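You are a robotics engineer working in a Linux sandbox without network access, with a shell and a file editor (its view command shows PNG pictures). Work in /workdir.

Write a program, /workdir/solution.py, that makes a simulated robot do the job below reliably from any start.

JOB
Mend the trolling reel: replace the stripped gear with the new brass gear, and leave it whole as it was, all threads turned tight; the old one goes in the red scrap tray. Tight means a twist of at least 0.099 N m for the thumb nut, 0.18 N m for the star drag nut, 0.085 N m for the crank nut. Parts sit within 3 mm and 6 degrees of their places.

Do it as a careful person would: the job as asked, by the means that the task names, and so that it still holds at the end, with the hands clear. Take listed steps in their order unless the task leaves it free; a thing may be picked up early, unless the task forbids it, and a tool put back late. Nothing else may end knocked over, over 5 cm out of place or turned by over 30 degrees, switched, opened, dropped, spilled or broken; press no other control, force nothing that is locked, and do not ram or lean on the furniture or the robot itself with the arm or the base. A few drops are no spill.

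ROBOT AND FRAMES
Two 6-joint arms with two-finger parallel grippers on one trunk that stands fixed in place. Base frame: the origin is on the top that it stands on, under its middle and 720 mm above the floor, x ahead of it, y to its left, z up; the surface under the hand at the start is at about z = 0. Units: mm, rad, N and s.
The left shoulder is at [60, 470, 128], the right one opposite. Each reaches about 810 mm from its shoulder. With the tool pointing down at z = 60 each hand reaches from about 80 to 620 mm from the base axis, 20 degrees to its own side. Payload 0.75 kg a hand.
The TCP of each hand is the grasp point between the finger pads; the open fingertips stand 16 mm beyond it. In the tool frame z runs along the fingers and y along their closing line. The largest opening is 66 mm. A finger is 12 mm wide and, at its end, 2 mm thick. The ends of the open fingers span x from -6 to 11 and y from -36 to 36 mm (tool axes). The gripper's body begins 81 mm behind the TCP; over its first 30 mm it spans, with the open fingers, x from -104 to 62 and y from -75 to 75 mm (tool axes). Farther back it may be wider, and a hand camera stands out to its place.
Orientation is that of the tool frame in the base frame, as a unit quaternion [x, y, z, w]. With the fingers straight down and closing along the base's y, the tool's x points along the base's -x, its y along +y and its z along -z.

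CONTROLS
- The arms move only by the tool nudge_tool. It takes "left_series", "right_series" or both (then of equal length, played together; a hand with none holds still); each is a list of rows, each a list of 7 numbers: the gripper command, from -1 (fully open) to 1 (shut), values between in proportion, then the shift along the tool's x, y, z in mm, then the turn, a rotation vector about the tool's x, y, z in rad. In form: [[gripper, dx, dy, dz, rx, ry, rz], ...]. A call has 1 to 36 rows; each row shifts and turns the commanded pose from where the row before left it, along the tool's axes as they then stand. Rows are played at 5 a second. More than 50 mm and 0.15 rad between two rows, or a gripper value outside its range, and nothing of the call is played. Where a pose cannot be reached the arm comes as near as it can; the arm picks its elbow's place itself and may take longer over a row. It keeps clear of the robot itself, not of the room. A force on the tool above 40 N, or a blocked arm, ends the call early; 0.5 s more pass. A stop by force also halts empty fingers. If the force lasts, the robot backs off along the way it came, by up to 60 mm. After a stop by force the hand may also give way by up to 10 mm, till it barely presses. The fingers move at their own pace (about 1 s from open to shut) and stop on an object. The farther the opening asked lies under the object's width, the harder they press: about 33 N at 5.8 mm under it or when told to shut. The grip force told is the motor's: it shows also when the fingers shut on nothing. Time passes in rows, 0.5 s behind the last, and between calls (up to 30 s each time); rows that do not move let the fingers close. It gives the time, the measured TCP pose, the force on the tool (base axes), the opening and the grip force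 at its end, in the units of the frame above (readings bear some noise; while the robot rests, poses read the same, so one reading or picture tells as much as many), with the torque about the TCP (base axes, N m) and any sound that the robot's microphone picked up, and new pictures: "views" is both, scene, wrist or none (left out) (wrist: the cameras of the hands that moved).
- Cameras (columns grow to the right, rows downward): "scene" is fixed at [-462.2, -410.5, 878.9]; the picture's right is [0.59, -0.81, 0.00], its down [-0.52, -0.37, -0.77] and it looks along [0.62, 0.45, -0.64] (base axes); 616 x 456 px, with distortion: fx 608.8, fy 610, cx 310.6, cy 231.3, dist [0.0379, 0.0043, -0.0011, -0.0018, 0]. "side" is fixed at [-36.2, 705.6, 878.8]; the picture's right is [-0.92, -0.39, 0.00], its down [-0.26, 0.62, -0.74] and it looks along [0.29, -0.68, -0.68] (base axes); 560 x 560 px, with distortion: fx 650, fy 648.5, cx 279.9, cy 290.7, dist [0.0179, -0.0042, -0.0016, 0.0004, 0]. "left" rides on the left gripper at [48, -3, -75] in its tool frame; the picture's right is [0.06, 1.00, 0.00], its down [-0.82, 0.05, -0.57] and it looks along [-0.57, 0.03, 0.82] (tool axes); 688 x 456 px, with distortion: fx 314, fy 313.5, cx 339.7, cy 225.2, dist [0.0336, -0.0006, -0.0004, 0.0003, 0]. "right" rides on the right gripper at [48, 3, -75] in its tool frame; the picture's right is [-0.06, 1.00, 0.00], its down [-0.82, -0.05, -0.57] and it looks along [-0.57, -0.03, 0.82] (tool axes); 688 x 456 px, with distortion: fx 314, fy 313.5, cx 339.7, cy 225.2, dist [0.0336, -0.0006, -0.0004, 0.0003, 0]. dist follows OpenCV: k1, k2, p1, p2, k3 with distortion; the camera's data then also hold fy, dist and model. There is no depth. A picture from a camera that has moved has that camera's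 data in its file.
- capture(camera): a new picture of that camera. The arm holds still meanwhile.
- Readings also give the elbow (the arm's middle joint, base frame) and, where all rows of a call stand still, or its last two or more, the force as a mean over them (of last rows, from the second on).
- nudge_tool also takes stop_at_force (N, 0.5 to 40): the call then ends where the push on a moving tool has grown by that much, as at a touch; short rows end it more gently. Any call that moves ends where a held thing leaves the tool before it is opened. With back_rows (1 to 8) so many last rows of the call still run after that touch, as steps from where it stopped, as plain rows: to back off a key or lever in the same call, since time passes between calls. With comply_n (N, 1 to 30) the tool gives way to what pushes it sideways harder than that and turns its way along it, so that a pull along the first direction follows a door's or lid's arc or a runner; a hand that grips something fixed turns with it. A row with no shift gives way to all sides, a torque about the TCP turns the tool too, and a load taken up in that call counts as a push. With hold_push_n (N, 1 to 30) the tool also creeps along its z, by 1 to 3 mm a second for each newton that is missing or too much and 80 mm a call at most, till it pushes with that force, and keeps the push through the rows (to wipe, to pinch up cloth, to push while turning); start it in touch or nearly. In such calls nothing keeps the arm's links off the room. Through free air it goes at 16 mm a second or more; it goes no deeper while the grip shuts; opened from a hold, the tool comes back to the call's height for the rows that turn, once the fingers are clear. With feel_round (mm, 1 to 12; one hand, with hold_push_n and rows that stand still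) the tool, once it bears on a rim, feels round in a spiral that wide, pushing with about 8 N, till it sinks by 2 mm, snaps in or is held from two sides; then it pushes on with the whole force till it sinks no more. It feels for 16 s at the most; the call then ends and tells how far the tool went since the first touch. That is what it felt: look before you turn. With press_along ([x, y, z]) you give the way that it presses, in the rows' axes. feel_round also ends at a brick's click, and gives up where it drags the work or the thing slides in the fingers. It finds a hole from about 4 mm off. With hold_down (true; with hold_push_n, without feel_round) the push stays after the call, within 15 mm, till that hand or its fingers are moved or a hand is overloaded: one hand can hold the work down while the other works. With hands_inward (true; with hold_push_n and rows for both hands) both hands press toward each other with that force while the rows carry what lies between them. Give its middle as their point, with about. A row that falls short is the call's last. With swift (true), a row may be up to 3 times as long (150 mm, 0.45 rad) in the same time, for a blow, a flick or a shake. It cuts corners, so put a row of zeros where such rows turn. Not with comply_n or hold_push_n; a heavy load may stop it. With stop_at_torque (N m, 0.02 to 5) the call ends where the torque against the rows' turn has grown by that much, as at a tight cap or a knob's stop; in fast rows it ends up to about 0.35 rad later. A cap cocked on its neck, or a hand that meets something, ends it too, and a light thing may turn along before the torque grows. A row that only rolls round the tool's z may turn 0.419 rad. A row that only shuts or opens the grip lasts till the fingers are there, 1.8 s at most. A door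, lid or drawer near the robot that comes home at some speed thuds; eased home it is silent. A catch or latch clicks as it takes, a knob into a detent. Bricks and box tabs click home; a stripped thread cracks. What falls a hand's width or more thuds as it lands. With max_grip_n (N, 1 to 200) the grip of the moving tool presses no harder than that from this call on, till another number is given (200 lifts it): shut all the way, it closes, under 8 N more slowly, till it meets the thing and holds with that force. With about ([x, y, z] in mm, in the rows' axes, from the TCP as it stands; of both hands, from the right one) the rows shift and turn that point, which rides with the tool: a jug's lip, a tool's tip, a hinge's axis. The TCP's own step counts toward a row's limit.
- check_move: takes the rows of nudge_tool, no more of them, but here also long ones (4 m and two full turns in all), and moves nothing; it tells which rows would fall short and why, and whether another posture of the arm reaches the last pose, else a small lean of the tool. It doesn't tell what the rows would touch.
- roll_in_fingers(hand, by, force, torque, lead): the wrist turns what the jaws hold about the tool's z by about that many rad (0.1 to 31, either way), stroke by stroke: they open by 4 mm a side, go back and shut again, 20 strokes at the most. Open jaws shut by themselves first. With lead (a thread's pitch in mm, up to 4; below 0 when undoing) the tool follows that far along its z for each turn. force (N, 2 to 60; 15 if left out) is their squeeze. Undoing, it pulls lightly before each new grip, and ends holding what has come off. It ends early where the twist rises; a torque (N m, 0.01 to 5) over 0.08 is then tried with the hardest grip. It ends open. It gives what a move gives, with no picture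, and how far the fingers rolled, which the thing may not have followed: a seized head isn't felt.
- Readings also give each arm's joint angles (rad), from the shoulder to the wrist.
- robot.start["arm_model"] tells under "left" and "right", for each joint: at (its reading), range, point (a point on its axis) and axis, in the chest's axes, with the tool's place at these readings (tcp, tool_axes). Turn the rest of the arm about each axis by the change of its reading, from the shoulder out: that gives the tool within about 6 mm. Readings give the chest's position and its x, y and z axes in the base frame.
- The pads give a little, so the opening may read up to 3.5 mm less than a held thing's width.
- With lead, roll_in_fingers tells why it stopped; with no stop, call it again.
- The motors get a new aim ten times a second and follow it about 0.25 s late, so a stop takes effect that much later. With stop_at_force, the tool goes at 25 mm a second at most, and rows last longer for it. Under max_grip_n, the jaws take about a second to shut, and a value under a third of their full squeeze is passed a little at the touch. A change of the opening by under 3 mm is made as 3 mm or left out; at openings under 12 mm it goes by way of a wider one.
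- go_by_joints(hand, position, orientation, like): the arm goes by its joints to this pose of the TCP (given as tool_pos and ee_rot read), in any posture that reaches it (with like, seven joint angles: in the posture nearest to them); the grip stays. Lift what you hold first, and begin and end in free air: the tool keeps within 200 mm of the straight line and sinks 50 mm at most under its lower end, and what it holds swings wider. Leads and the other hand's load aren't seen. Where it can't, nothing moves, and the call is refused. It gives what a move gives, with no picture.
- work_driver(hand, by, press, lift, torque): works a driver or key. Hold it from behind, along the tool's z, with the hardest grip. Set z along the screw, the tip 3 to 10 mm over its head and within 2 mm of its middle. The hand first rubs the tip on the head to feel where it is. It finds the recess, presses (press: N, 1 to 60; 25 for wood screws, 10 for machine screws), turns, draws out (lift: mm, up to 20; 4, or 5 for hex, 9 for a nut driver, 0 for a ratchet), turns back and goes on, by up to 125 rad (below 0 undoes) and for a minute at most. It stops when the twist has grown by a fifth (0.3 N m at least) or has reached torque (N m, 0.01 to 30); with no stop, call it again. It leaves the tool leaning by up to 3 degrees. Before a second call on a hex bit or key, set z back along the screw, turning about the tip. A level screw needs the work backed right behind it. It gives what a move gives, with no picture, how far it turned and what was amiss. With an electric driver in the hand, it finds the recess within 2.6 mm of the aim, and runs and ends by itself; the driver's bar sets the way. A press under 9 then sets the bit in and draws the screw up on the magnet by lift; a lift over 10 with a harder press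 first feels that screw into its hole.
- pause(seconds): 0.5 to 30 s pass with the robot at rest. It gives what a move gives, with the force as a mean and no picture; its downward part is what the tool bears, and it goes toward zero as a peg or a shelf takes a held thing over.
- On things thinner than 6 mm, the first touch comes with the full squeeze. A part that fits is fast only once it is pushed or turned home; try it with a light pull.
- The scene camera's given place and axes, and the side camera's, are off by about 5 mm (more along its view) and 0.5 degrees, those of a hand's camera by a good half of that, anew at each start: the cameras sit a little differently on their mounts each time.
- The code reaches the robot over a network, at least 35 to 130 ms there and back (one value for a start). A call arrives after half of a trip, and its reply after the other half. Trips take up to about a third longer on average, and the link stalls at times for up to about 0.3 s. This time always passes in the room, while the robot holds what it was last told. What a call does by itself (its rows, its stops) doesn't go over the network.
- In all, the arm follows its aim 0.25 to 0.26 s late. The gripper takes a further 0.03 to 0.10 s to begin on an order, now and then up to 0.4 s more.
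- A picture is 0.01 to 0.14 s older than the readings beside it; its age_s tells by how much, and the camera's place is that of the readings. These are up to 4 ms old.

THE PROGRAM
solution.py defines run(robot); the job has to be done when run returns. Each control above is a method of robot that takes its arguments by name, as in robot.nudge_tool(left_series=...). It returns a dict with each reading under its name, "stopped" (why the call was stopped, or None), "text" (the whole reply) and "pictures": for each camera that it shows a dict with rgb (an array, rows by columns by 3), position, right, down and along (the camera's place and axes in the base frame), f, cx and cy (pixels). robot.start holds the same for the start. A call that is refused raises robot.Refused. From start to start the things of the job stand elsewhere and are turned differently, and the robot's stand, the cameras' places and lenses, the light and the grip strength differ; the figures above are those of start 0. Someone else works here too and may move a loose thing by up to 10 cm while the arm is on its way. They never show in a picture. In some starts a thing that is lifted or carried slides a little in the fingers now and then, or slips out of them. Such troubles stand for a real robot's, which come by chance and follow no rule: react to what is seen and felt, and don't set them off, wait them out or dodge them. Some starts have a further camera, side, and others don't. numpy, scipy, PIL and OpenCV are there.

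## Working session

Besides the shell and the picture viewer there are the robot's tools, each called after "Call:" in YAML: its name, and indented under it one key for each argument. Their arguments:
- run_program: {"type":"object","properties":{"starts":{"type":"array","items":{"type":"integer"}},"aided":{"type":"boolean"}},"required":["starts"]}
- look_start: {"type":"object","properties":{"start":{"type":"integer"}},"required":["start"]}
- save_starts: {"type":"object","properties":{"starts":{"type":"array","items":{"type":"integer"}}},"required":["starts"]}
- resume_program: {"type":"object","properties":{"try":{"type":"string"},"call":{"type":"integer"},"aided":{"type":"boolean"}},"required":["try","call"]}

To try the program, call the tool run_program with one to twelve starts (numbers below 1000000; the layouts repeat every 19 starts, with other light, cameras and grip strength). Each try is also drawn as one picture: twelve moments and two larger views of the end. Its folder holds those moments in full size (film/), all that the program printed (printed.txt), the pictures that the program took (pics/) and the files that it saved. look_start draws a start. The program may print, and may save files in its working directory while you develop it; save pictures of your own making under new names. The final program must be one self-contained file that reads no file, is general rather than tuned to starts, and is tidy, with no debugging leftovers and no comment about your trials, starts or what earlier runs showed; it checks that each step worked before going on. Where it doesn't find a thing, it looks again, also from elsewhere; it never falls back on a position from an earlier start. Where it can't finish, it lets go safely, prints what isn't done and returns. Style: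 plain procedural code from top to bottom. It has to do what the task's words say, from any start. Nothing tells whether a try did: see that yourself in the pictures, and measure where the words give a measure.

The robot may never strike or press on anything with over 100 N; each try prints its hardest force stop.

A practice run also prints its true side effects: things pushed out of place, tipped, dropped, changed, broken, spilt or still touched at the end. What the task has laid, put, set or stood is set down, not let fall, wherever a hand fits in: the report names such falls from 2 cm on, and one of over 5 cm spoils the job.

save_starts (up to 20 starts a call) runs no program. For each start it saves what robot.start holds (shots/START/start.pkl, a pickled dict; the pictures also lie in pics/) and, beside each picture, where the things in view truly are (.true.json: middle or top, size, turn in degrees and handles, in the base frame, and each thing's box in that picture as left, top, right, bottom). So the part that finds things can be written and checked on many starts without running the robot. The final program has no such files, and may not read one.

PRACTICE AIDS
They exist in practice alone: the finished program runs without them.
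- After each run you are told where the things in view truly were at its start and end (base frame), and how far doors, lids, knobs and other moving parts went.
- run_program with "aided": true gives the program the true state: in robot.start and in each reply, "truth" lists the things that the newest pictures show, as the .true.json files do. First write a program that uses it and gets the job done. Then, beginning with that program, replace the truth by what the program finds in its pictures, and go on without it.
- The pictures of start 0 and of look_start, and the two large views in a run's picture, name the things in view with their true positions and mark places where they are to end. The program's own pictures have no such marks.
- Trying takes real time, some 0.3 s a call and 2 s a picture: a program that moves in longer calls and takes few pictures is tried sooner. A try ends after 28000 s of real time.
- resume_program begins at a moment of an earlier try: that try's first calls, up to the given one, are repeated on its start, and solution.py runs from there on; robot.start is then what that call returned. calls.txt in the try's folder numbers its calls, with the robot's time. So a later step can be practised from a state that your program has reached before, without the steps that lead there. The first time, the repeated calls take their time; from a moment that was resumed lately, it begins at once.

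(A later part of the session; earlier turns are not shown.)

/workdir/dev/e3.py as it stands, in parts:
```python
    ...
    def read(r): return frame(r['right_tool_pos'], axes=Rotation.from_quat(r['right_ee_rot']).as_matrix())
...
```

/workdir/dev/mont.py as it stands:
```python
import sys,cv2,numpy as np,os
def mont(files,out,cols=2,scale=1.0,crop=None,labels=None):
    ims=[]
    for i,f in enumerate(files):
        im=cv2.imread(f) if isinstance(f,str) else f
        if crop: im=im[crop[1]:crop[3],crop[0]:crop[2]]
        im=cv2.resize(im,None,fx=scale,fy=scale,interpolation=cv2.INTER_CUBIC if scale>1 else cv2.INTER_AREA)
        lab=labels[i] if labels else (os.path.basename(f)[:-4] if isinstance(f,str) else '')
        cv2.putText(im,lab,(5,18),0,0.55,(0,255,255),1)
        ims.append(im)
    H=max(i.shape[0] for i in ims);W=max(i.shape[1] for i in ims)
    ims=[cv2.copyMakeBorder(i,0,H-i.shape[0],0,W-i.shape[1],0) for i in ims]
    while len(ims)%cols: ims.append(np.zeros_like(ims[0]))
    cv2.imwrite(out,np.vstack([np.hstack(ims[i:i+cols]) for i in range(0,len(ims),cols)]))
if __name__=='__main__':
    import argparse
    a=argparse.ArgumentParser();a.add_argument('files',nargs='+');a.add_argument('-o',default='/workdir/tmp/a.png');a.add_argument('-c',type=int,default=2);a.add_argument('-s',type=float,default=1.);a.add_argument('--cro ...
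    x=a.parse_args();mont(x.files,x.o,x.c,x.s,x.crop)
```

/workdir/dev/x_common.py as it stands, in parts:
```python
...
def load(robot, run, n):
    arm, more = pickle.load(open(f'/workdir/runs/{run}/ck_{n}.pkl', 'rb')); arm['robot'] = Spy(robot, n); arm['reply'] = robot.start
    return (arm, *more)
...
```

Call:
run_program:
  starts: [0]
  aided: true

```text
start 0: the program ran to its end; ended at 237 s after 39 calls; force stops 0; side effects: reel star is still touched; picture: runs/007_start0/film.png
truly, at the start (base frame, mm): new brass gear middle [245.0, -94.0, 8.0], turned -46.0 degrees; reel side cover middle [125.0, -110.0, 100.0], turned -90.0 degrees; reel crank middle [105.0, -110.0, 154.0], turned -90.0 degrees; thumb nut middle [133.0, -79.0, 113.0], turned -90.0 degrees; thumb nut middle [133.0, -141.0, 113.0], turned -90.0 degrees; star drag nut middle [105.0, -112.0, 123.0], turned -90.0 degrees; crank nut middle [105.0, -110.0, 153.0], turned -90.0 degrees; red scrap tray top [137.0, 147.0, 4.0], turned -85.0 degrees; rod handle leaflet middle [444.0, 630.0, 133.0], turned -90.0 degrees; reel leaflet middle [435.0, -146.0, 133.0], turned -107.0 degrees; reel seat middle [176.0, 765.0, 36.0], turned -74.0 degrees; blue trim ring middle [40.0, 633.0, 4.0], turned -121.0 degrees
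truly, at the end (base frame, mm): new brass gear middle [245.0, -94.0, 8.0], turned -46.0 degrees; reel side cover middle [125.0, -110.0, 100.0], turned -90.0 degrees; reel crank middle [105.0, -110.0, 154.0], turned -97.0 degrees; thumb nut middle [133.0, -79.0, 113.0], turned -90.0 degrees; thumb nut middle [133.0, -141.0, 113.0], turned -90.0 degrees; star drag nut middle [105.0, -112.0, 123.0], turned -96.0 degrees; crank nut middle [105.0, -110.0, 154.0], turned -163.0 degrees; red scrap tray top [137.0, 147.0, 4.0], turned -85.0 degrees; red scrap tray middle [137.0, 147.0, 13.0], turned -85.0 degrees; rod handle leaflet middle [444.0, 630.0, 133.0], turned -90.0 degrees; reel leaflet middle [435.0, -146.0, 133.0], turned -107.0 degrees; reel seat middle [176.0, 765.0, 36.0], turned -74.0 degrees; blue trim ring middle [40.0, 633.0, 4.0], turned -121.0 degrees
```

```bash
cd /workdir; cat runs/007_start0/log.txt
```

```text
mount [ 51.59   4.44 -77.08]
5 look share 0.81 267 [-2.06  0.11  6.53 -2.93  1.45  5.46] err [-1.89  0.15  0.18  0.72  2.59 -7.21]
6 look share 0.83 275 [ 0.02  0.52  0.11 -0.3  -0.13  0.1 ] err [-1.8   0.3  -0.01  0.64  2.72 -7.16]
False
14 hover t 21.1 tip [ 105.94 -109.85  180.49] yaw 0.2 lean 0.2 w 66.0 0.1 F [-1.5, -10.5, -4.6] T [0.32, 0.09, -0.08] q6 1.57
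15 look share 0.78 427 [-0.27 -0.02 -0.08 -0.14 -0.22  0.09] err [-1.61  0.32 -0.    0.47  2.78 -7.03]
True
19 hover t 27.5 tip [ 104.83 -110.32  179.35] yaw -0.1 lean 0.0 w 32.0 0.1 F [-1.4, -13.1, -3.9] T [-0.31, 0.18, 0.04] q6 1.57
20 look share 0.79 411 [ 0.03 -0.07  0.21 -0.12 -0.08 -0.17] err [-1.59  0.36 -0.07  0.44  2.86 -6.9 ]
False
28 hover t 38.3 tip [ 104.29 -111.65  165.14] yaw -0.0 lean 0.2 w 32.0 0.1 F [1.3, 5.1, -3.9] T [0.27, 0.05, -0.05] q6 1.57
29 look share 0.78 391 [ 0.12 -0.31 -0.07 -0.15 -0.05 -0.14] err [-1.6   0.38 -0.08  0.41  2.94 -6.8 ]
True
30 at t 40.5 tip [ 104.76 -109.69  148.03] yaw -0.1 lean 0.2 w 32.0 0.0 F [-1.1, 1.4, 5.6] T [-0.23, 0.03, -0.06] q6 1.57
31 look share 0.71 433 [ 0.09  0.03  0.15  0.08 -0.04 -0.01] err [-1.6   0.34 -0.05  0.4   2.89 -6.79]
CHECKPOINT 31
32 grip t 44.6 tip [ 104.96 -110.05  146.32] yaw -0.1 lean 0.1 w 17.4 12.7 F [0.3, -0.8, 4.1] T [0.05, 0.16, 0.0] q6 1.56
33 look share 0.70 411 [ 0.09  0.08 -0.23 -0.04 -0.07  0.07] err [-1.59  0.36 -0.05  0.37  2.88 -6.81]
   # 34 roll_in_fingers fingers rolled: -5.672 | strokes: 5
34 rolled t 121.1 tip [ 105.59 -107.8   134.62] yaw -113.7 lean 1.1 w 65.5 0.1 F [-0.1, -4.9, -2.9] T [0.32, 0.04, 0.0] q6 -2.73
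35 look share 0.34 160 [0. 0. 0. 0. 0. 0.] err [-1.61  0.33 -0.01  0.43  2.84 -6.85]
[{'name': 'crank nut', 'centre': [105.0, -110.0, 154.0], 'size': [18.0, 18.0, 15.0], 'yaw': -163.0, 'tilt': 0, 'foot_top_z': [146.0, 161.0]}]
   # 36 roll_in_fingers fingers rolled: -0.035 | strokes: 3
36 rolled t 196.0 tip [ 107.9  -105.35  124.97] yaw -113.0 lean 2.5 w 65.5 0.0 F [0.1, -2.1, 3.5] T [-0.08, -0.1, -0.01] q6 -2.73
37 look share 0.37 224 [ 0.13  0.28  0.7  -0.94  0.11 -0.32] err [-1.62  0.82 -0.75  0.42  3.72 -6.6 ]
[{'name': 'crank nut', 'centre': [105.0, -110.0, 154.0], 'size': [18.0, 18.0, 15.0], 'yaw': -163.0, 'tilt': 0, 'foot_top_z': [146.0, 161.0]}]
   # 38 roll_in_fingers fingers rolled: 0.0 | strokes: 0 | stopped: the grip shut on nothing
38 rolled t 236.0 tip [ 105.05 -100.    116.72] yaw -103.9 lean 2.7 w 33.3 13.1 F [1.2, 3.6, 3.2] T [-0.36, 0.21, -0.01] q6 -2.89
39 look share 0.29 165 [0. 0. 0. 0. 0. 0.] err [-1.62  0.8  -0.72  0.42  3.69 -6.61]
[{'name': 'crank nut', 'centre': [105.0, -110.0, 154.0], 'size': [18.0, 18.0, 15.0], 'yaw': -163.0, 'tilt': 0, 'foot_top_z': [146.0, 161.0]}]
```

```bash
cd /workdir; cat > dev/vv.py <<'E'
"""view kept views: vv.py run n1 n2 ... [-c cols] [-s scale] [--crop x0 y0 x1 y1]"""
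exec(open('/workdir/dev/dv.py').read())
def lv(run,n):
    d=pickle.load(open(glob.glob(f'/workdir/runs/{run}*/v/{n:04d}.pkl')[0],'rb'));d['view']['rgb']=d['view']['rgb'].astype(np.float32);return d
if __name__=='__main__':
    import argparse
    a=argparse.ArgumentParser();a.add_argument('run');a.add_argument('n',nargs='+',type=int);a.add_argument('-c',type=int,default=3);a.add_argument('-s',type=float,default=1.5);a.add_argument('--crop',type=int,nargs=4,default=[170,0,510,260])
    x=a.parse_args();D=[lv(x.run,n) for n in x.n]
    mont([(255*(d['view']['rgb']/255)**.75).astype(np.uint8)[:,:,::-1].copy() for d in D],'/workdir/tmp/a.png',x.c,x.s,x.crop,[f"{n} {d['tag']}" for n,d in zip(x.n,D)])
E
python3 dev/vv.py 007 29 33 35 -s 1.5
```

```text
(no output)
```

View /workdir/tmp/a.png

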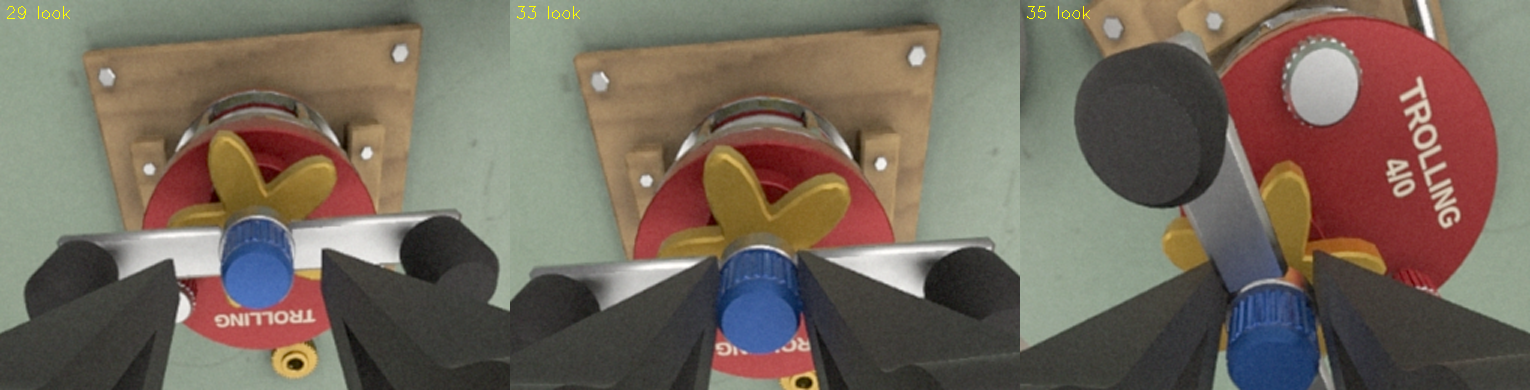

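```bash
cd /workdir; ls dev; wc -l dev/*.py; cat dev/mk.sh; cat dev/p10_geometry.py dev/p20_solids.py dev/p25_colours.py
```

```text
ba.py
base0.py
dv.py
e1.py
e2.py
e3.py
e4.py
e5.py
m0.py
mk.sh
mont.py
p10_geometry.py
p20_solids.py
p25_colours.py
p30_vision.py
p32_search.py
p34_fingers.py
p40_arm.py
p42_motion.py
p44_look.py
plot.py
vv.py
x_common.py
x_model.py
   44 dev/ba.py
   16 dev/base0.py
   29 dev/dv.py
   37 dev/e1.py
   49 dev/e2.py
   36 dev/e3.py
   27 dev/e4.py
   16 dev/e5.py
   35 dev/m0.py
   18 dev/mont.py
   54 dev/p10_geometry.py
   23 dev/p20_solids.py
   10 dev/p25_colours.py
  224 dev/p30_vision.py
   36 dev/p32_search.py
   44 dev/p34_fingers.py
   45 dev/p40_arm.py
  137 dev/p42_motion.py
   27 dev/p44_look.py
   13 dev/plot.py
    9 dev/vv.py
   27 dev/x_common.py
   42 dev/x_model.py
  998 total
#!/bin/bash
cd /workdir; cat dev/p[0-9]*.py dev/x_common.py dev/x_model.py "$@" > solution.py; python3 -m py_compile solution.py
import cv2
import numpy as np
from scipy.spatial.transform import Rotation

# ---------------------------------------------------------------------------------------------
# Poses: 4 x 4 matrices in mm. Angles are in degrees unless a name or a comment says rad.
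# ---------------------------------------------------------------------------------------------


def frame(position=(0, 0, 0), yaw=0.0, axes=None):
    pose = np.eye(4)
    pose[:3, :3] = Rotation.from_euler("z", yaw, degrees=True).as_matrix() if axes is None else axes
    pose[:3, 3] = position
    return pose


def inverse(pose):
    return frame(-pose[:3, :3].T @ pose[:3, 3], axes=pose[:3, :3].T)


def carry(pose, points):
    return np.asarray(points, float) @ pose[:3, :3].T + pose[:3, 3]


def twist(six):
    """The pose for a shift (mm) and a rotation vector (rad)."""
    return frame(six[:3], axes=Rotation.from_rotvec(six[3:]).as_matrix())


def untwist(pose):
    return np.r_[pose[:3, 3], Rotation.from_matrix(pose[:3, :3]).as_rotvec()]


def yaw_of(pose):
    return float(np.degrees(np.arctan2(pose[1, 0], pose[0, 0])))


def lean_of(pose):
    return float(np.degrees(np.arccos(min(1.0, abs(pose[2, 2])))))


def wrap(angle, period=360.0):
    return (angle + period / 2) % period - period / 2


def spread(shift, turn):
    """Standard deviations of a pose: mm and degrees, one number or three of each."""
    return np.r_[np.ones(3) * shift, np.radians(np.ones(3) * turn)]


def length(vector):
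    return float(np.linalg.norm(vector))


# ---------------------------------------------------------------------------------------------
# Shapes: each thing is a list of solids. A solid is a unit cone or box under an affine map,
# with a colour and the edges worth looking for (t: top rim, b: bottom rim, s: sides).
# ---------------------------------------------------------------------------------------------


def solid(is_round, half_x, half_y, low, high, colour, edges, at=(0, 0), yaw=0.0, taper=1.0):
    place = frame((at[0], at[1], low), yaw) @ np.diag([half_x, half_y, high - low, 1.0])
    return {"round": is_round, "place": place, "taper": taper, "colour": colour, "edges": edges}


def disc(radius, low, high, colour, edges="", at=(0, 0), top=None):
    return solid(True, radius, radius, low, high, colour, edges, at, taper=(top or radius) / radius)


def block(half_x, half_y, low, high, colour, edges="", at=(0, 0)):
    return solid(False, half_x, half_y, low, high, colour, edges, at)


def placed(shape, pose):
    return [{**piece, "place": pose @ piece["place"]} for piece in shape]


# Ranges of log red/green, log blue/green and log brightness, each against the bench.
COLOURS = {"wood": ((0.33, 0.6), (-0.42, -0.15), (-1.0, 0.15)),
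           "red": ((0.8, 1.9), (0.05, 0.35), (-1.6, 0.1)),
           "blue": ((-0.7, -0.1), (0.45, 1.1), (-1.4, 0.4)),
           "gold": ((0.3, 0.6), (-1.1, -0.45), (-1.2, 0.45)),
           "black": ((0.05, 0.3), (0.0, 0.25), (-2.2, -0.7)),
           "steel": ((0.1, 0.25), (0.08, 0.22), (-0.5, 0.7))}
VIVID = ("wood", "red", "blue", "gold", "black")
```

```bash
cd /workdir; cat dev/p30_vision.py dev/p32_search.py dev/p34_fingers.py
```

```text
# ---------------------------------------------------------------------------------------------
# Seeing: solids are ray-cast into a picture, and their edges are fitted to the picture's edges.
# Pixel coordinates are those of a pinhole camera; the lens's distortion enters on lookup.
# ---------------------------------------------------------------------------------------------


def tones(rgb):
    """Log red/green, log blue/green and log brightness of colours."""
    logs = np.log(rgb + 12.0)
    return np.stack([logs[..., 0] - logs[..., 1], logs[..., 2] - logs[..., 1], np.log(rgb.mean(-1) + 12.0)], -1)


def make_view(picture, pose=None):
    """A picture with its camera's pose. The bench, the commonest colour, serves as its grey card."""
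    rgb = picture["rgb"].astype(np.float32)
    tone = tones(cv2.blur(rgb, (5, 5))[::5, ::5]).reshape(-1, 3)
    tone = tone[tone[:, 2] > np.percentile(tone[:, 2], 90) - 0.9]
    bench = np.array([-0.17, -0.12])
    for reach in (0.3, 0.15, 0.08, 0.05, 0.05):
        near = tone[np.argsort(np.hypot(*(tone[:, :2] - bench).T))]
        near = near[:max(100, int((np.hypot(*(near[:, :2] - bench).T) < reach).sum()))]
        bench = np.median(near[:, :2], 0)
    given = frame(picture["position"], axes=np.array([picture["right"], picture["down"], picture["along"]]).T)
    return {"rgb": rgb, "bench": np.median(near, 0), "pose": twist(untwist(given)) if pose is None else pose,
            "focal": np.array([picture["f"], picture.get("fy", picture["f"])]),
            "centre": np.array([picture["cx"], picture["cy"]]),
            "dist": np.array(picture.get("dist", np.zeros(5)), float), "blind": None}


def pixels_of(view, points):
    """Pixels of points given in the camera's frame."""
    return points[..., :2] / np.maximum(points[..., 2:], 1.0) * view["focal"] + view["centre"]


def rays_of(view, pixels):
    flat = (np.asarray(pixels, float) - view["centre"]) / view["focal"]
    return np.concatenate([flat, np.ones_like(flat[..., :1])], -1)


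def look_up(view, pixels):
    """Colours at a 2-d array of pixels, and which of them are inside the picture and not behind a finger."""
    x, y = np.moveaxis((pixels - view["centre"]) / view["focal"], -1, 0)
    k1, k2, p1, p2, k3 = view["dist"]
    r2 = np.minimum(x * x + y * y, 4.0)
    gain = 1 + r2 * (k1 + r2 * (k2 + r2 * k3))
    u = (x * gain + 2 * p1 * x * y + p2 * (r2 + 2 * x * x)) * view["focal"][0] + view["centre"][0]
    v = (y * gain + p1 * (r2 + 2 * y * y) + 2 * p2 * x * y) * view["focal"][1] + view["centre"][1]
    rows, columns = view["rgb"].shape[:2]
    seen = (u > 0.5) & (u < columns - 1.5) & (v > 0.5) & (v < rows - 1.5)
    u, v = np.clip(u, 0, columns - 1).astype(np.float32), np.clip(v, 0, rows - 1).astype(np.float32)
    if view["blind"] is not None:
        whole = np.round(pixels).astype(int)
        seen &= view["blind"][np.clip(whole[..., 1], 0, rows - 1), np.clip(whole[..., 0], 0, columns - 1)] == 0
    return cv2.remap(view["rgb"], u, v, cv2.INTER_LINEAR), seen


def likeness(view, rgb, colour):
    """How well colours match a named one, from 0 to 1."""
    if colour not in COLOURS:
        return np.full(rgb.shape[:-1], 0.6)
    tone = tones(rgb) - view["bench"]
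    low, high = np.array(COLOURS[colour], float).T
    outside = np.maximum(0, np.maximum(low - tone, tone - high)) / (0.07, 0.07, 0.2)
    return np.exp(-0.5 * (outside ** 2).sum(-1))


def cast(solids, rays):
    """Depth, solid number (-1: none) and face of what rays meet first; all in the camera's frame."""
    depth = np.full(len(rays), np.inf)
    which, face = np.full(len(rays), -1), np.zeros(len(rays), int)
    unit = rays / np.linalg.norm(rays, axis=1, keepdims=True)
    for number, piece in enumerate(solids):
        place = piece["place"]
        middle = carry(place, (0, 0, 0.5))
        radius = length(place[:3, :3] * (max(1, piece["taper"]), max(1, piece["taper"]), 0.5))
        near = np.flatnonzero(middle @ middle - (unit @ middle) ** 2 < radius ** 2)
        if not len(near):
            continue
        back = np.linalg.inv(place)
        eye, way = back[:3, 3], rays[near] @ back[:3, :3].T
        way[np.abs(way) < 1e-12] = 1e-12
        hits = [((level - eye[2]) / way[:, 2], side) for level, side in ((1, 1), (0, 2))]
        slope = piece["taper"] - 1
        if piece["round"]:
            a = way[:, 0] ** 2 + way[:, 1] ** 2 - (slope * way[:, 2]) ** 2
            b = way[:, :2] @ eye[:2] - slope * way[:, 2] * (1 + slope * eye[2])
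            root = b * b - a * (eye[:2] @ eye[:2] - (1 + slope * eye[2]) ** 2)
            hits.append((np.where(root > 0, (-b - np.sqrt(np.abs(root))) / a, -1), 0))
        else:
            hits += [((np.sign(eye[k]) - eye[k]) / way[:, k], 3 + k) for k in (0, 1)]
        for far, side in hits:
            x, y, z = (eye + far[:, None] * way).T
            wide = np.hypot(x, y) / (1 + slope * z.clip(0, 1)) if piece["round"] else np.maximum(abs(x), abs(y))
            good = (far > 0) & (far < depth[near]) & (wide < 1 + 1e-6) & (abs(z - 0.5) < 0.5 + 1e-6)
            depth[near[good]], which[near[good]], face[near[good]] = far[good], number, side
    return depth, which, face


def outline(view, piece, gap):
    """Points along a solid's edges, about gap pixels apart, and points just further on; unit coordinates."""
    place, taper = piece["place"], piece["taper"]
    steps = view["focal"][0] / max(30.0, place[2, 3]) / gap * np.linalg.norm(place[:3, :3], axis=0)
    paths = []

    def line(a, b):
        count = max(1, int(length((np.array(b) - a) * steps)))
        share = ((np.arange(count) + 0.5) / count)[:, None]
        paths.append([a + (np.array(b) - a) * (share + extra) for extra in (0, 1e-3)])

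    corners = [(1, 1), (-1, 1), (-1, -1), (1, -1)]
    for letter, level, radius in (("b", 0.0, 1.0), ("t", 1.0, taper)):
        if letter in piece["edges"] and piece["round"]:
            angles = np.linspace(0, 2 * np.pi, max(8, int(np.pi * radius * (steps[0] + steps[1]))), endpoint=False)
            paths.append([np.c_[radius * np.cos(a), radius * np.sin(a), a * 0 + level] for a in (angles, angles + 1e-3)])
        elif letter in piece["edges"]:
            for k in range(4):
                line(np.array([*corners[k - 1], level]), (*corners[k], level))
    if "s" in piece["edges"] and piece["round"]:
        eye = np.linalg.inv(place)[:3, 3]
        ratio = (1 + (taper - 1) * eye[2]) / max(1e-9, np.hypot(*eye[:2]))
        for side in (-1, 1) if abs(ratio) < 1 else ():
            angle = np.arctan2(eye[1], eye[0]) + side * np.arccos(ratio)
            line(np.array([np.cos(angle), np.sin(angle), 0]), (taper * np.cos(angle), taper * np.sin(angle), 1))
    elif "s" in piece["edges"]:
        for corner in corners:
            line(np.array([*corner, 0.0]), (*corner, 1))
    return [np.vstack([path[k] for path in paths] + [np.zeros((0, 3))]) for k in (0, 1)]


def visible_edges(view, solids, count, gap=3.0):
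    """The clean edge points of the first count solids (camera's frame), with the colours on their two sides."""
    points, ahead, owner = [], [], []
    for number, piece in enumerate(solids[:count]):
        here, next_ = outline(view, piece, gap)
        points.append(carry(piece["place"], here * (1.0005, 1.0005, 1)))
        ahead.append(carry(piece["place"], next_ * (1.0005, 1.0005, 1)))
        owner.append(np.full(len(here), number))
    points, ahead, owner = np.vstack(points), np.vstack(ahead), np.concatenate(owner)
    pixels = pixels_of(view, points)
    along = pixels_of(view, ahead) - pixels
    normals = along[:, ::-1] * (1, -1) / (np.linalg.norm(along, axis=1, keepdims=True) + 1e-12)
    probes = pixels[:, None] + normals[:, None] * np.array([-2.2, -0.3, 0, 0.3, 2.2])[:, None]
    keep = look_up(view, probes)[1].all(1) & (points[:, 2] > 20)
    points, normals, owner, probes = points[keep], normals[keep], owner[keep], probes[keep]
    depth, which, face = (a.reshape(-1, 5) for a in cast(solids, rays_of(view, probes.reshape(-1, 2))))
    patch = which * 8 + face
    names = np.array([piece["colour"] for piece in solids] + ["around"])[which]
    keep = ((depth[:, 2] > points[:, 2] - 0.6) & (patch[:, 1] != patch[:, 3])
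            & (patch[:, 0] == patch[:, 1]) & (patch[:, 3] == patch[:, 4])
            & ((which[:, 1] == owner) | (which[:, 3] == owner))
            & ((names[:, 1] != names[:, 3]) | (which[:, 1] == which[:, 3]) | (np.abs(depth[:, 1].clip(0, 1e4) - depth[:, 3].clip(0, 1e4)) > 3)))
    return {"points": points[keep], "normals": normals[keep], "owner": owner[keep], "sides": names[keep][:, [1, 3]]}


def edge_scores(view, edges, reach):
    """For each edge point, along its normal: offsets (pixels), the strength of the edge there, and its fitness."""
    offsets = np.arange(-reach - 3, reach + 3.1, 0.5)
    normals = edges["normals"][:, None]
    line = pixels_of(view, edges["points"])[:, None] + normals * offsets[:, None]
    rgb, seen = look_up(view, line)
    rgb = (rgb + sum(look_up(view, line + side * normals[..., ::-1] * (1, -1))[0] for side in (-1, 1))) / 3
    level = np.exp(view["bench"][2])
    strength = np.linalg.norm(rgb[:, 8:-4] - rgb[:, 4:-8], axis=-1) / level
    fitness = strength / (strength + 0.12) * (strength > 0.05) * seen[:, 2:-10] * seen[:, 10:-2]
    for side, colours in ((0, (rgb[:, :-12] + rgb[:, 2:-10]) / 2), (1, (rgb[:, 12:] + rgb[:, 10:-2]) / 2)):
        for name in set(edges["sides"][:, side]):
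            rows = edges["sides"][:, side] == name
            match = likeness(view, colours[rows], name)
            for other in set(edges["sides"][rows, 1 - side]) & set(VIVID) if name not in COLOURS else ():
                facing = edges["sides"][rows, 1 - side] == other
                match[facing] = 1 - 0.8 * likeness(view, colours[rows][facing], other)
            fitness[rows] *= match + 0.02
    return offsets[6:-6], strength, fitness


def edge_peaks(view, edges, reach):
    """Where the picture has edges along each normal: sub-pixel offsets, and their fitness (0 off the peaks)."""
    offsets, strength, fitness = edge_scores(view, edges, reach)
    before, here, after = strength[:, :-2], strength[:, 1:-1], strength[:, 2:]
    peak = (here > before) & (here >= after)
    finer = 0.25 * (before - after) / np.minimum(before - 2 * here + after, -1e-6)
    return offsets[1:-1] + np.where(peak, finer, 0), fitness[:, 1:-1] * peak


def edge_slopes(view, edges, pivot):
    """How each edge point moves along its normal with a twist about pivot (a pose in the camera's frame)."""
    points, scaled = edges["points"], edges["normals"] * view["focal"]
    pull = np.c_[scaled, -(scaled * points[:, :2]).sum(1) / points[:, 2]] / points[:, 2:]
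    return np.c_[pull @ pivot[:3, :3], np.cross(points - pivot[:3, 3], pull) @ pivot[:3, :3]]


def fit_edges(view, edges_at, pivot, sigma, reaches):
    """Move a thing so that its edges, edges_at(motion), fall on the picture's: by a twist about pivot that is
    expected to be within sigma. Gives that motion (base frame), its covariance and how many edges matched."""
    state, motion, prior = np.zeros(6), np.eye(4), np.diag(1 / np.asarray(sigma) ** 2)
    for reach in reaches:
        edges = edges_at(motion)
        if len(edges["points"]) < 8:
            return {"motion": motion, "share": 0.0, "matched": 0, "covariance": np.linalg.inv(prior)}
        offsets, fitness = edge_peaks(view, edges, reach)
        slopes = edge_slopes(view, edges, inverse(view["pose"]) @ motion @ pivot)
        step = np.zeros(6)
        for blur in np.geomspace(reach * 0.6, max(0.45, reach * 0.2), 8):
            pull = fitness * np.exp(-0.5 * ((offsets - (slopes @ step)[:, None]) / blur) ** 2)
            weight = pull.sum(1) / (pull.sum(1) + 0.12)
            target = (pull * offsets).sum(1) / (pull.sum(1) + 1e-9)
            scaled = slopes.T * weight / (4 * blur ** 2)
            information = scaled @ slopes + prior
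            step = np.linalg.solve(information, scaled @ target - prior @ state)
        state = untwist(twist(state) @ twist(step))
        motion = pivot @ twist(state) @ inverse(pivot)
    close = (fitness * (np.abs(offsets - (slopes @ step)[:, None]) < 1.0)).max(1) > 0.1
    return {"motion": motion, "share": float(close.mean()), "matched": int(close.sum()),
            "covariance": np.linalg.inv(information)}


def fit_solids(view, moving, still, pivot, sigma, reaches=(12, 6, 3, 2)):
    """fit_edges for solids (base frame), among still ones that may hide them."""
    to_camera = inverse(view["pose"])
    still = placed(still, to_camera)
    return fit_edges(view, lambda motion: visible_edges(view, placed(moving, to_camera @ motion) + still, len(moving)),
                     pivot, sigma, reaches)


def pixel_grid(low, high, step):
    return np.stack(np.meshgrid(np.arange(low[0], high[0], step), np.arange(low[1], high[1], step)), -1).astype(float)


def pixel_box(view, solids):
    """The corners of the patch of picture that solids (camera's frame) cover."""
    corners = np.array([(x, y, z) for x in (-1, 1) for y in (-1, 1) for z in (0, 1)], float)
    pixels = pixels_of(view, np.vstack([carry(piece["place"], corners) for piece in solids]))
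    size = np.array(view["rgb"].shape[1::-1])
    return np.clip(pixels.min(0), -0.3 * size, 1.3 * size), np.clip(pixels.max(0), -0.3 * size, 1.3 * size)


def match_colours(view, moving, still, reach):
    """Slide the solids' coloured outline over the picture, by up to reach pixels. Returns the best match
    (1: perfect, 0: none) and the shift in pixels."""
    to_camera = inverse(view["pose"])
    solids = placed(moving + still, to_camera)
    low, high = pixel_box(view, solids[:len(moving)])
    step = max(1.0, float(np.sqrt(np.prod(high - low))) / 60)
    margin, slide = 3 * step + 2, step * np.ceil(reach / step)
    grid = pixel_grid(low - margin, high + margin, step)
    which = cast(solids, rays_of(view, grid.reshape(-1, 2)))[1].reshape(grid.shape[:2])
    names = np.array([piece["colour"] for piece in solids] + ["around"])[which]
    rgb, seen = look_up(view, pixel_grid(grid[0, 0] - slide, grid[-1, -1] + slide + step / 2, step))
    total, area = 0.0, 0.0
    for name in {piece["colour"] for piece in moving} & set(COLOURS):
        inside = ((names == name) & (which < len(moving))).astype(np.float32)
        ring = cv2.dilate(inside, np.ones((7, 7))) * (names != name)
        template = inside - 0.7 * ring * min(1.0, inside.sum() / (ring.sum() + 1))
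        found = np.where(seen, likeness(view, rgb, name), 0.2).astype(np.float32)
        total = total + cv2.matchTemplate(found, template.astype(np.float32), cv2.TM_CCORR) / np.sqrt(inside.sum() + 1)
        area += np.sqrt(inside.sum() + 1)
    row, column = np.unravel_index(np.argmax(total), total.shape)
    return float(total.max() / area), np.array([column, row]) * step - slide


def finger_corners(width, side):
    """A finger's outline as the hand's camera sees it (tool frame): from the root of its back to its tip, and on
    along the far edge of its pad."""
    corners = np.array([(12.56, 10.42, -4), (8.8, 1.0, 16), (8.8, -0.12, 16), (-1.3, -0.12, 16), (-15.7, 3.83, -24)])
    return (corners + (0, width / 2, 0)) * (1, side, 1)


def finger_edges(tool, width):
    """Edge points of both fingers for a tool whose pose is given in the camera's frame."""
    points, ahead = [], []
    for side in (-1, 1):
        corners = carry(tool, finger_corners(width, side)[::side])
        for k, count in enumerate((20, 0, 8, 20)[::side]):
            share = np.linspace(0.15, 0.85, count)[:, None]
            points.append(corners[k] + (corners[k + 1] - corners[k]) * share)
            ahead.append(corners[k] + (corners[k + 1] - corners[k]) * (share + 0.01))
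    points, ahead = np.vstack(points), np.vstack(ahead)
    along = ahead[:, :2] / ahead[:, 2:] - points[:, :2] / points[:, 2:]
    return {"points": points, "normals": along[:, ::-1] * (-1, 1) / np.linalg.norm(along, axis=1, keepdims=True),
            "sides": np.array([("black", "around")] * len(points))}


def finger_mask(view, mount, width):
    """The pixels that the fingers cover."""
    mask = np.zeros(view["rgb"].shape[:2], np.uint8)
    for side in (-1, 1):
        back, *tip, pad = pixels_of(view, carry(inverse(mount), finger_corners(width, side)))
        back, pad = tip[0] + (back - tip[0]) * 2.6, tip[-1] + (pad - tip[-1]) * 6
        outward = np.array([side * 700.0, 0])
        cv2.fillPoly(mask, [np.round([back + outward, back, *tip, pad, pad + outward]).astype(np.int32)], 1)
    return cv2.dilate(mask, np.ones((3, 3), np.uint8))


def find_mount(picture, tool, width):
    """Where a hand's camera truly sits in the tool frame, from the open fingers in its picture; None if unclear."""
    view = make_view(picture)
    view["pose"] = inverse(tool) @ view["pose"]
    fits = [fit_edges(view, lambda motion, shift=shift: finger_edges(inverse(view["pose"]) @ motion @ frame(shift), width),
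                      np.eye(4), spread(4, 0.2), (16, 8, 4, 2)) | {"shift": shift}
            for shift in [(x, y, 0) for x in (0, -5, 5) for y in (0, -4, 4)]]
    best = max(fits, key=lambda fit: fit["share"])
    return inverse(best["motion"] @ frame(best["shift"])) @ view["pose"] if best["share"] > 0.6 else None
```

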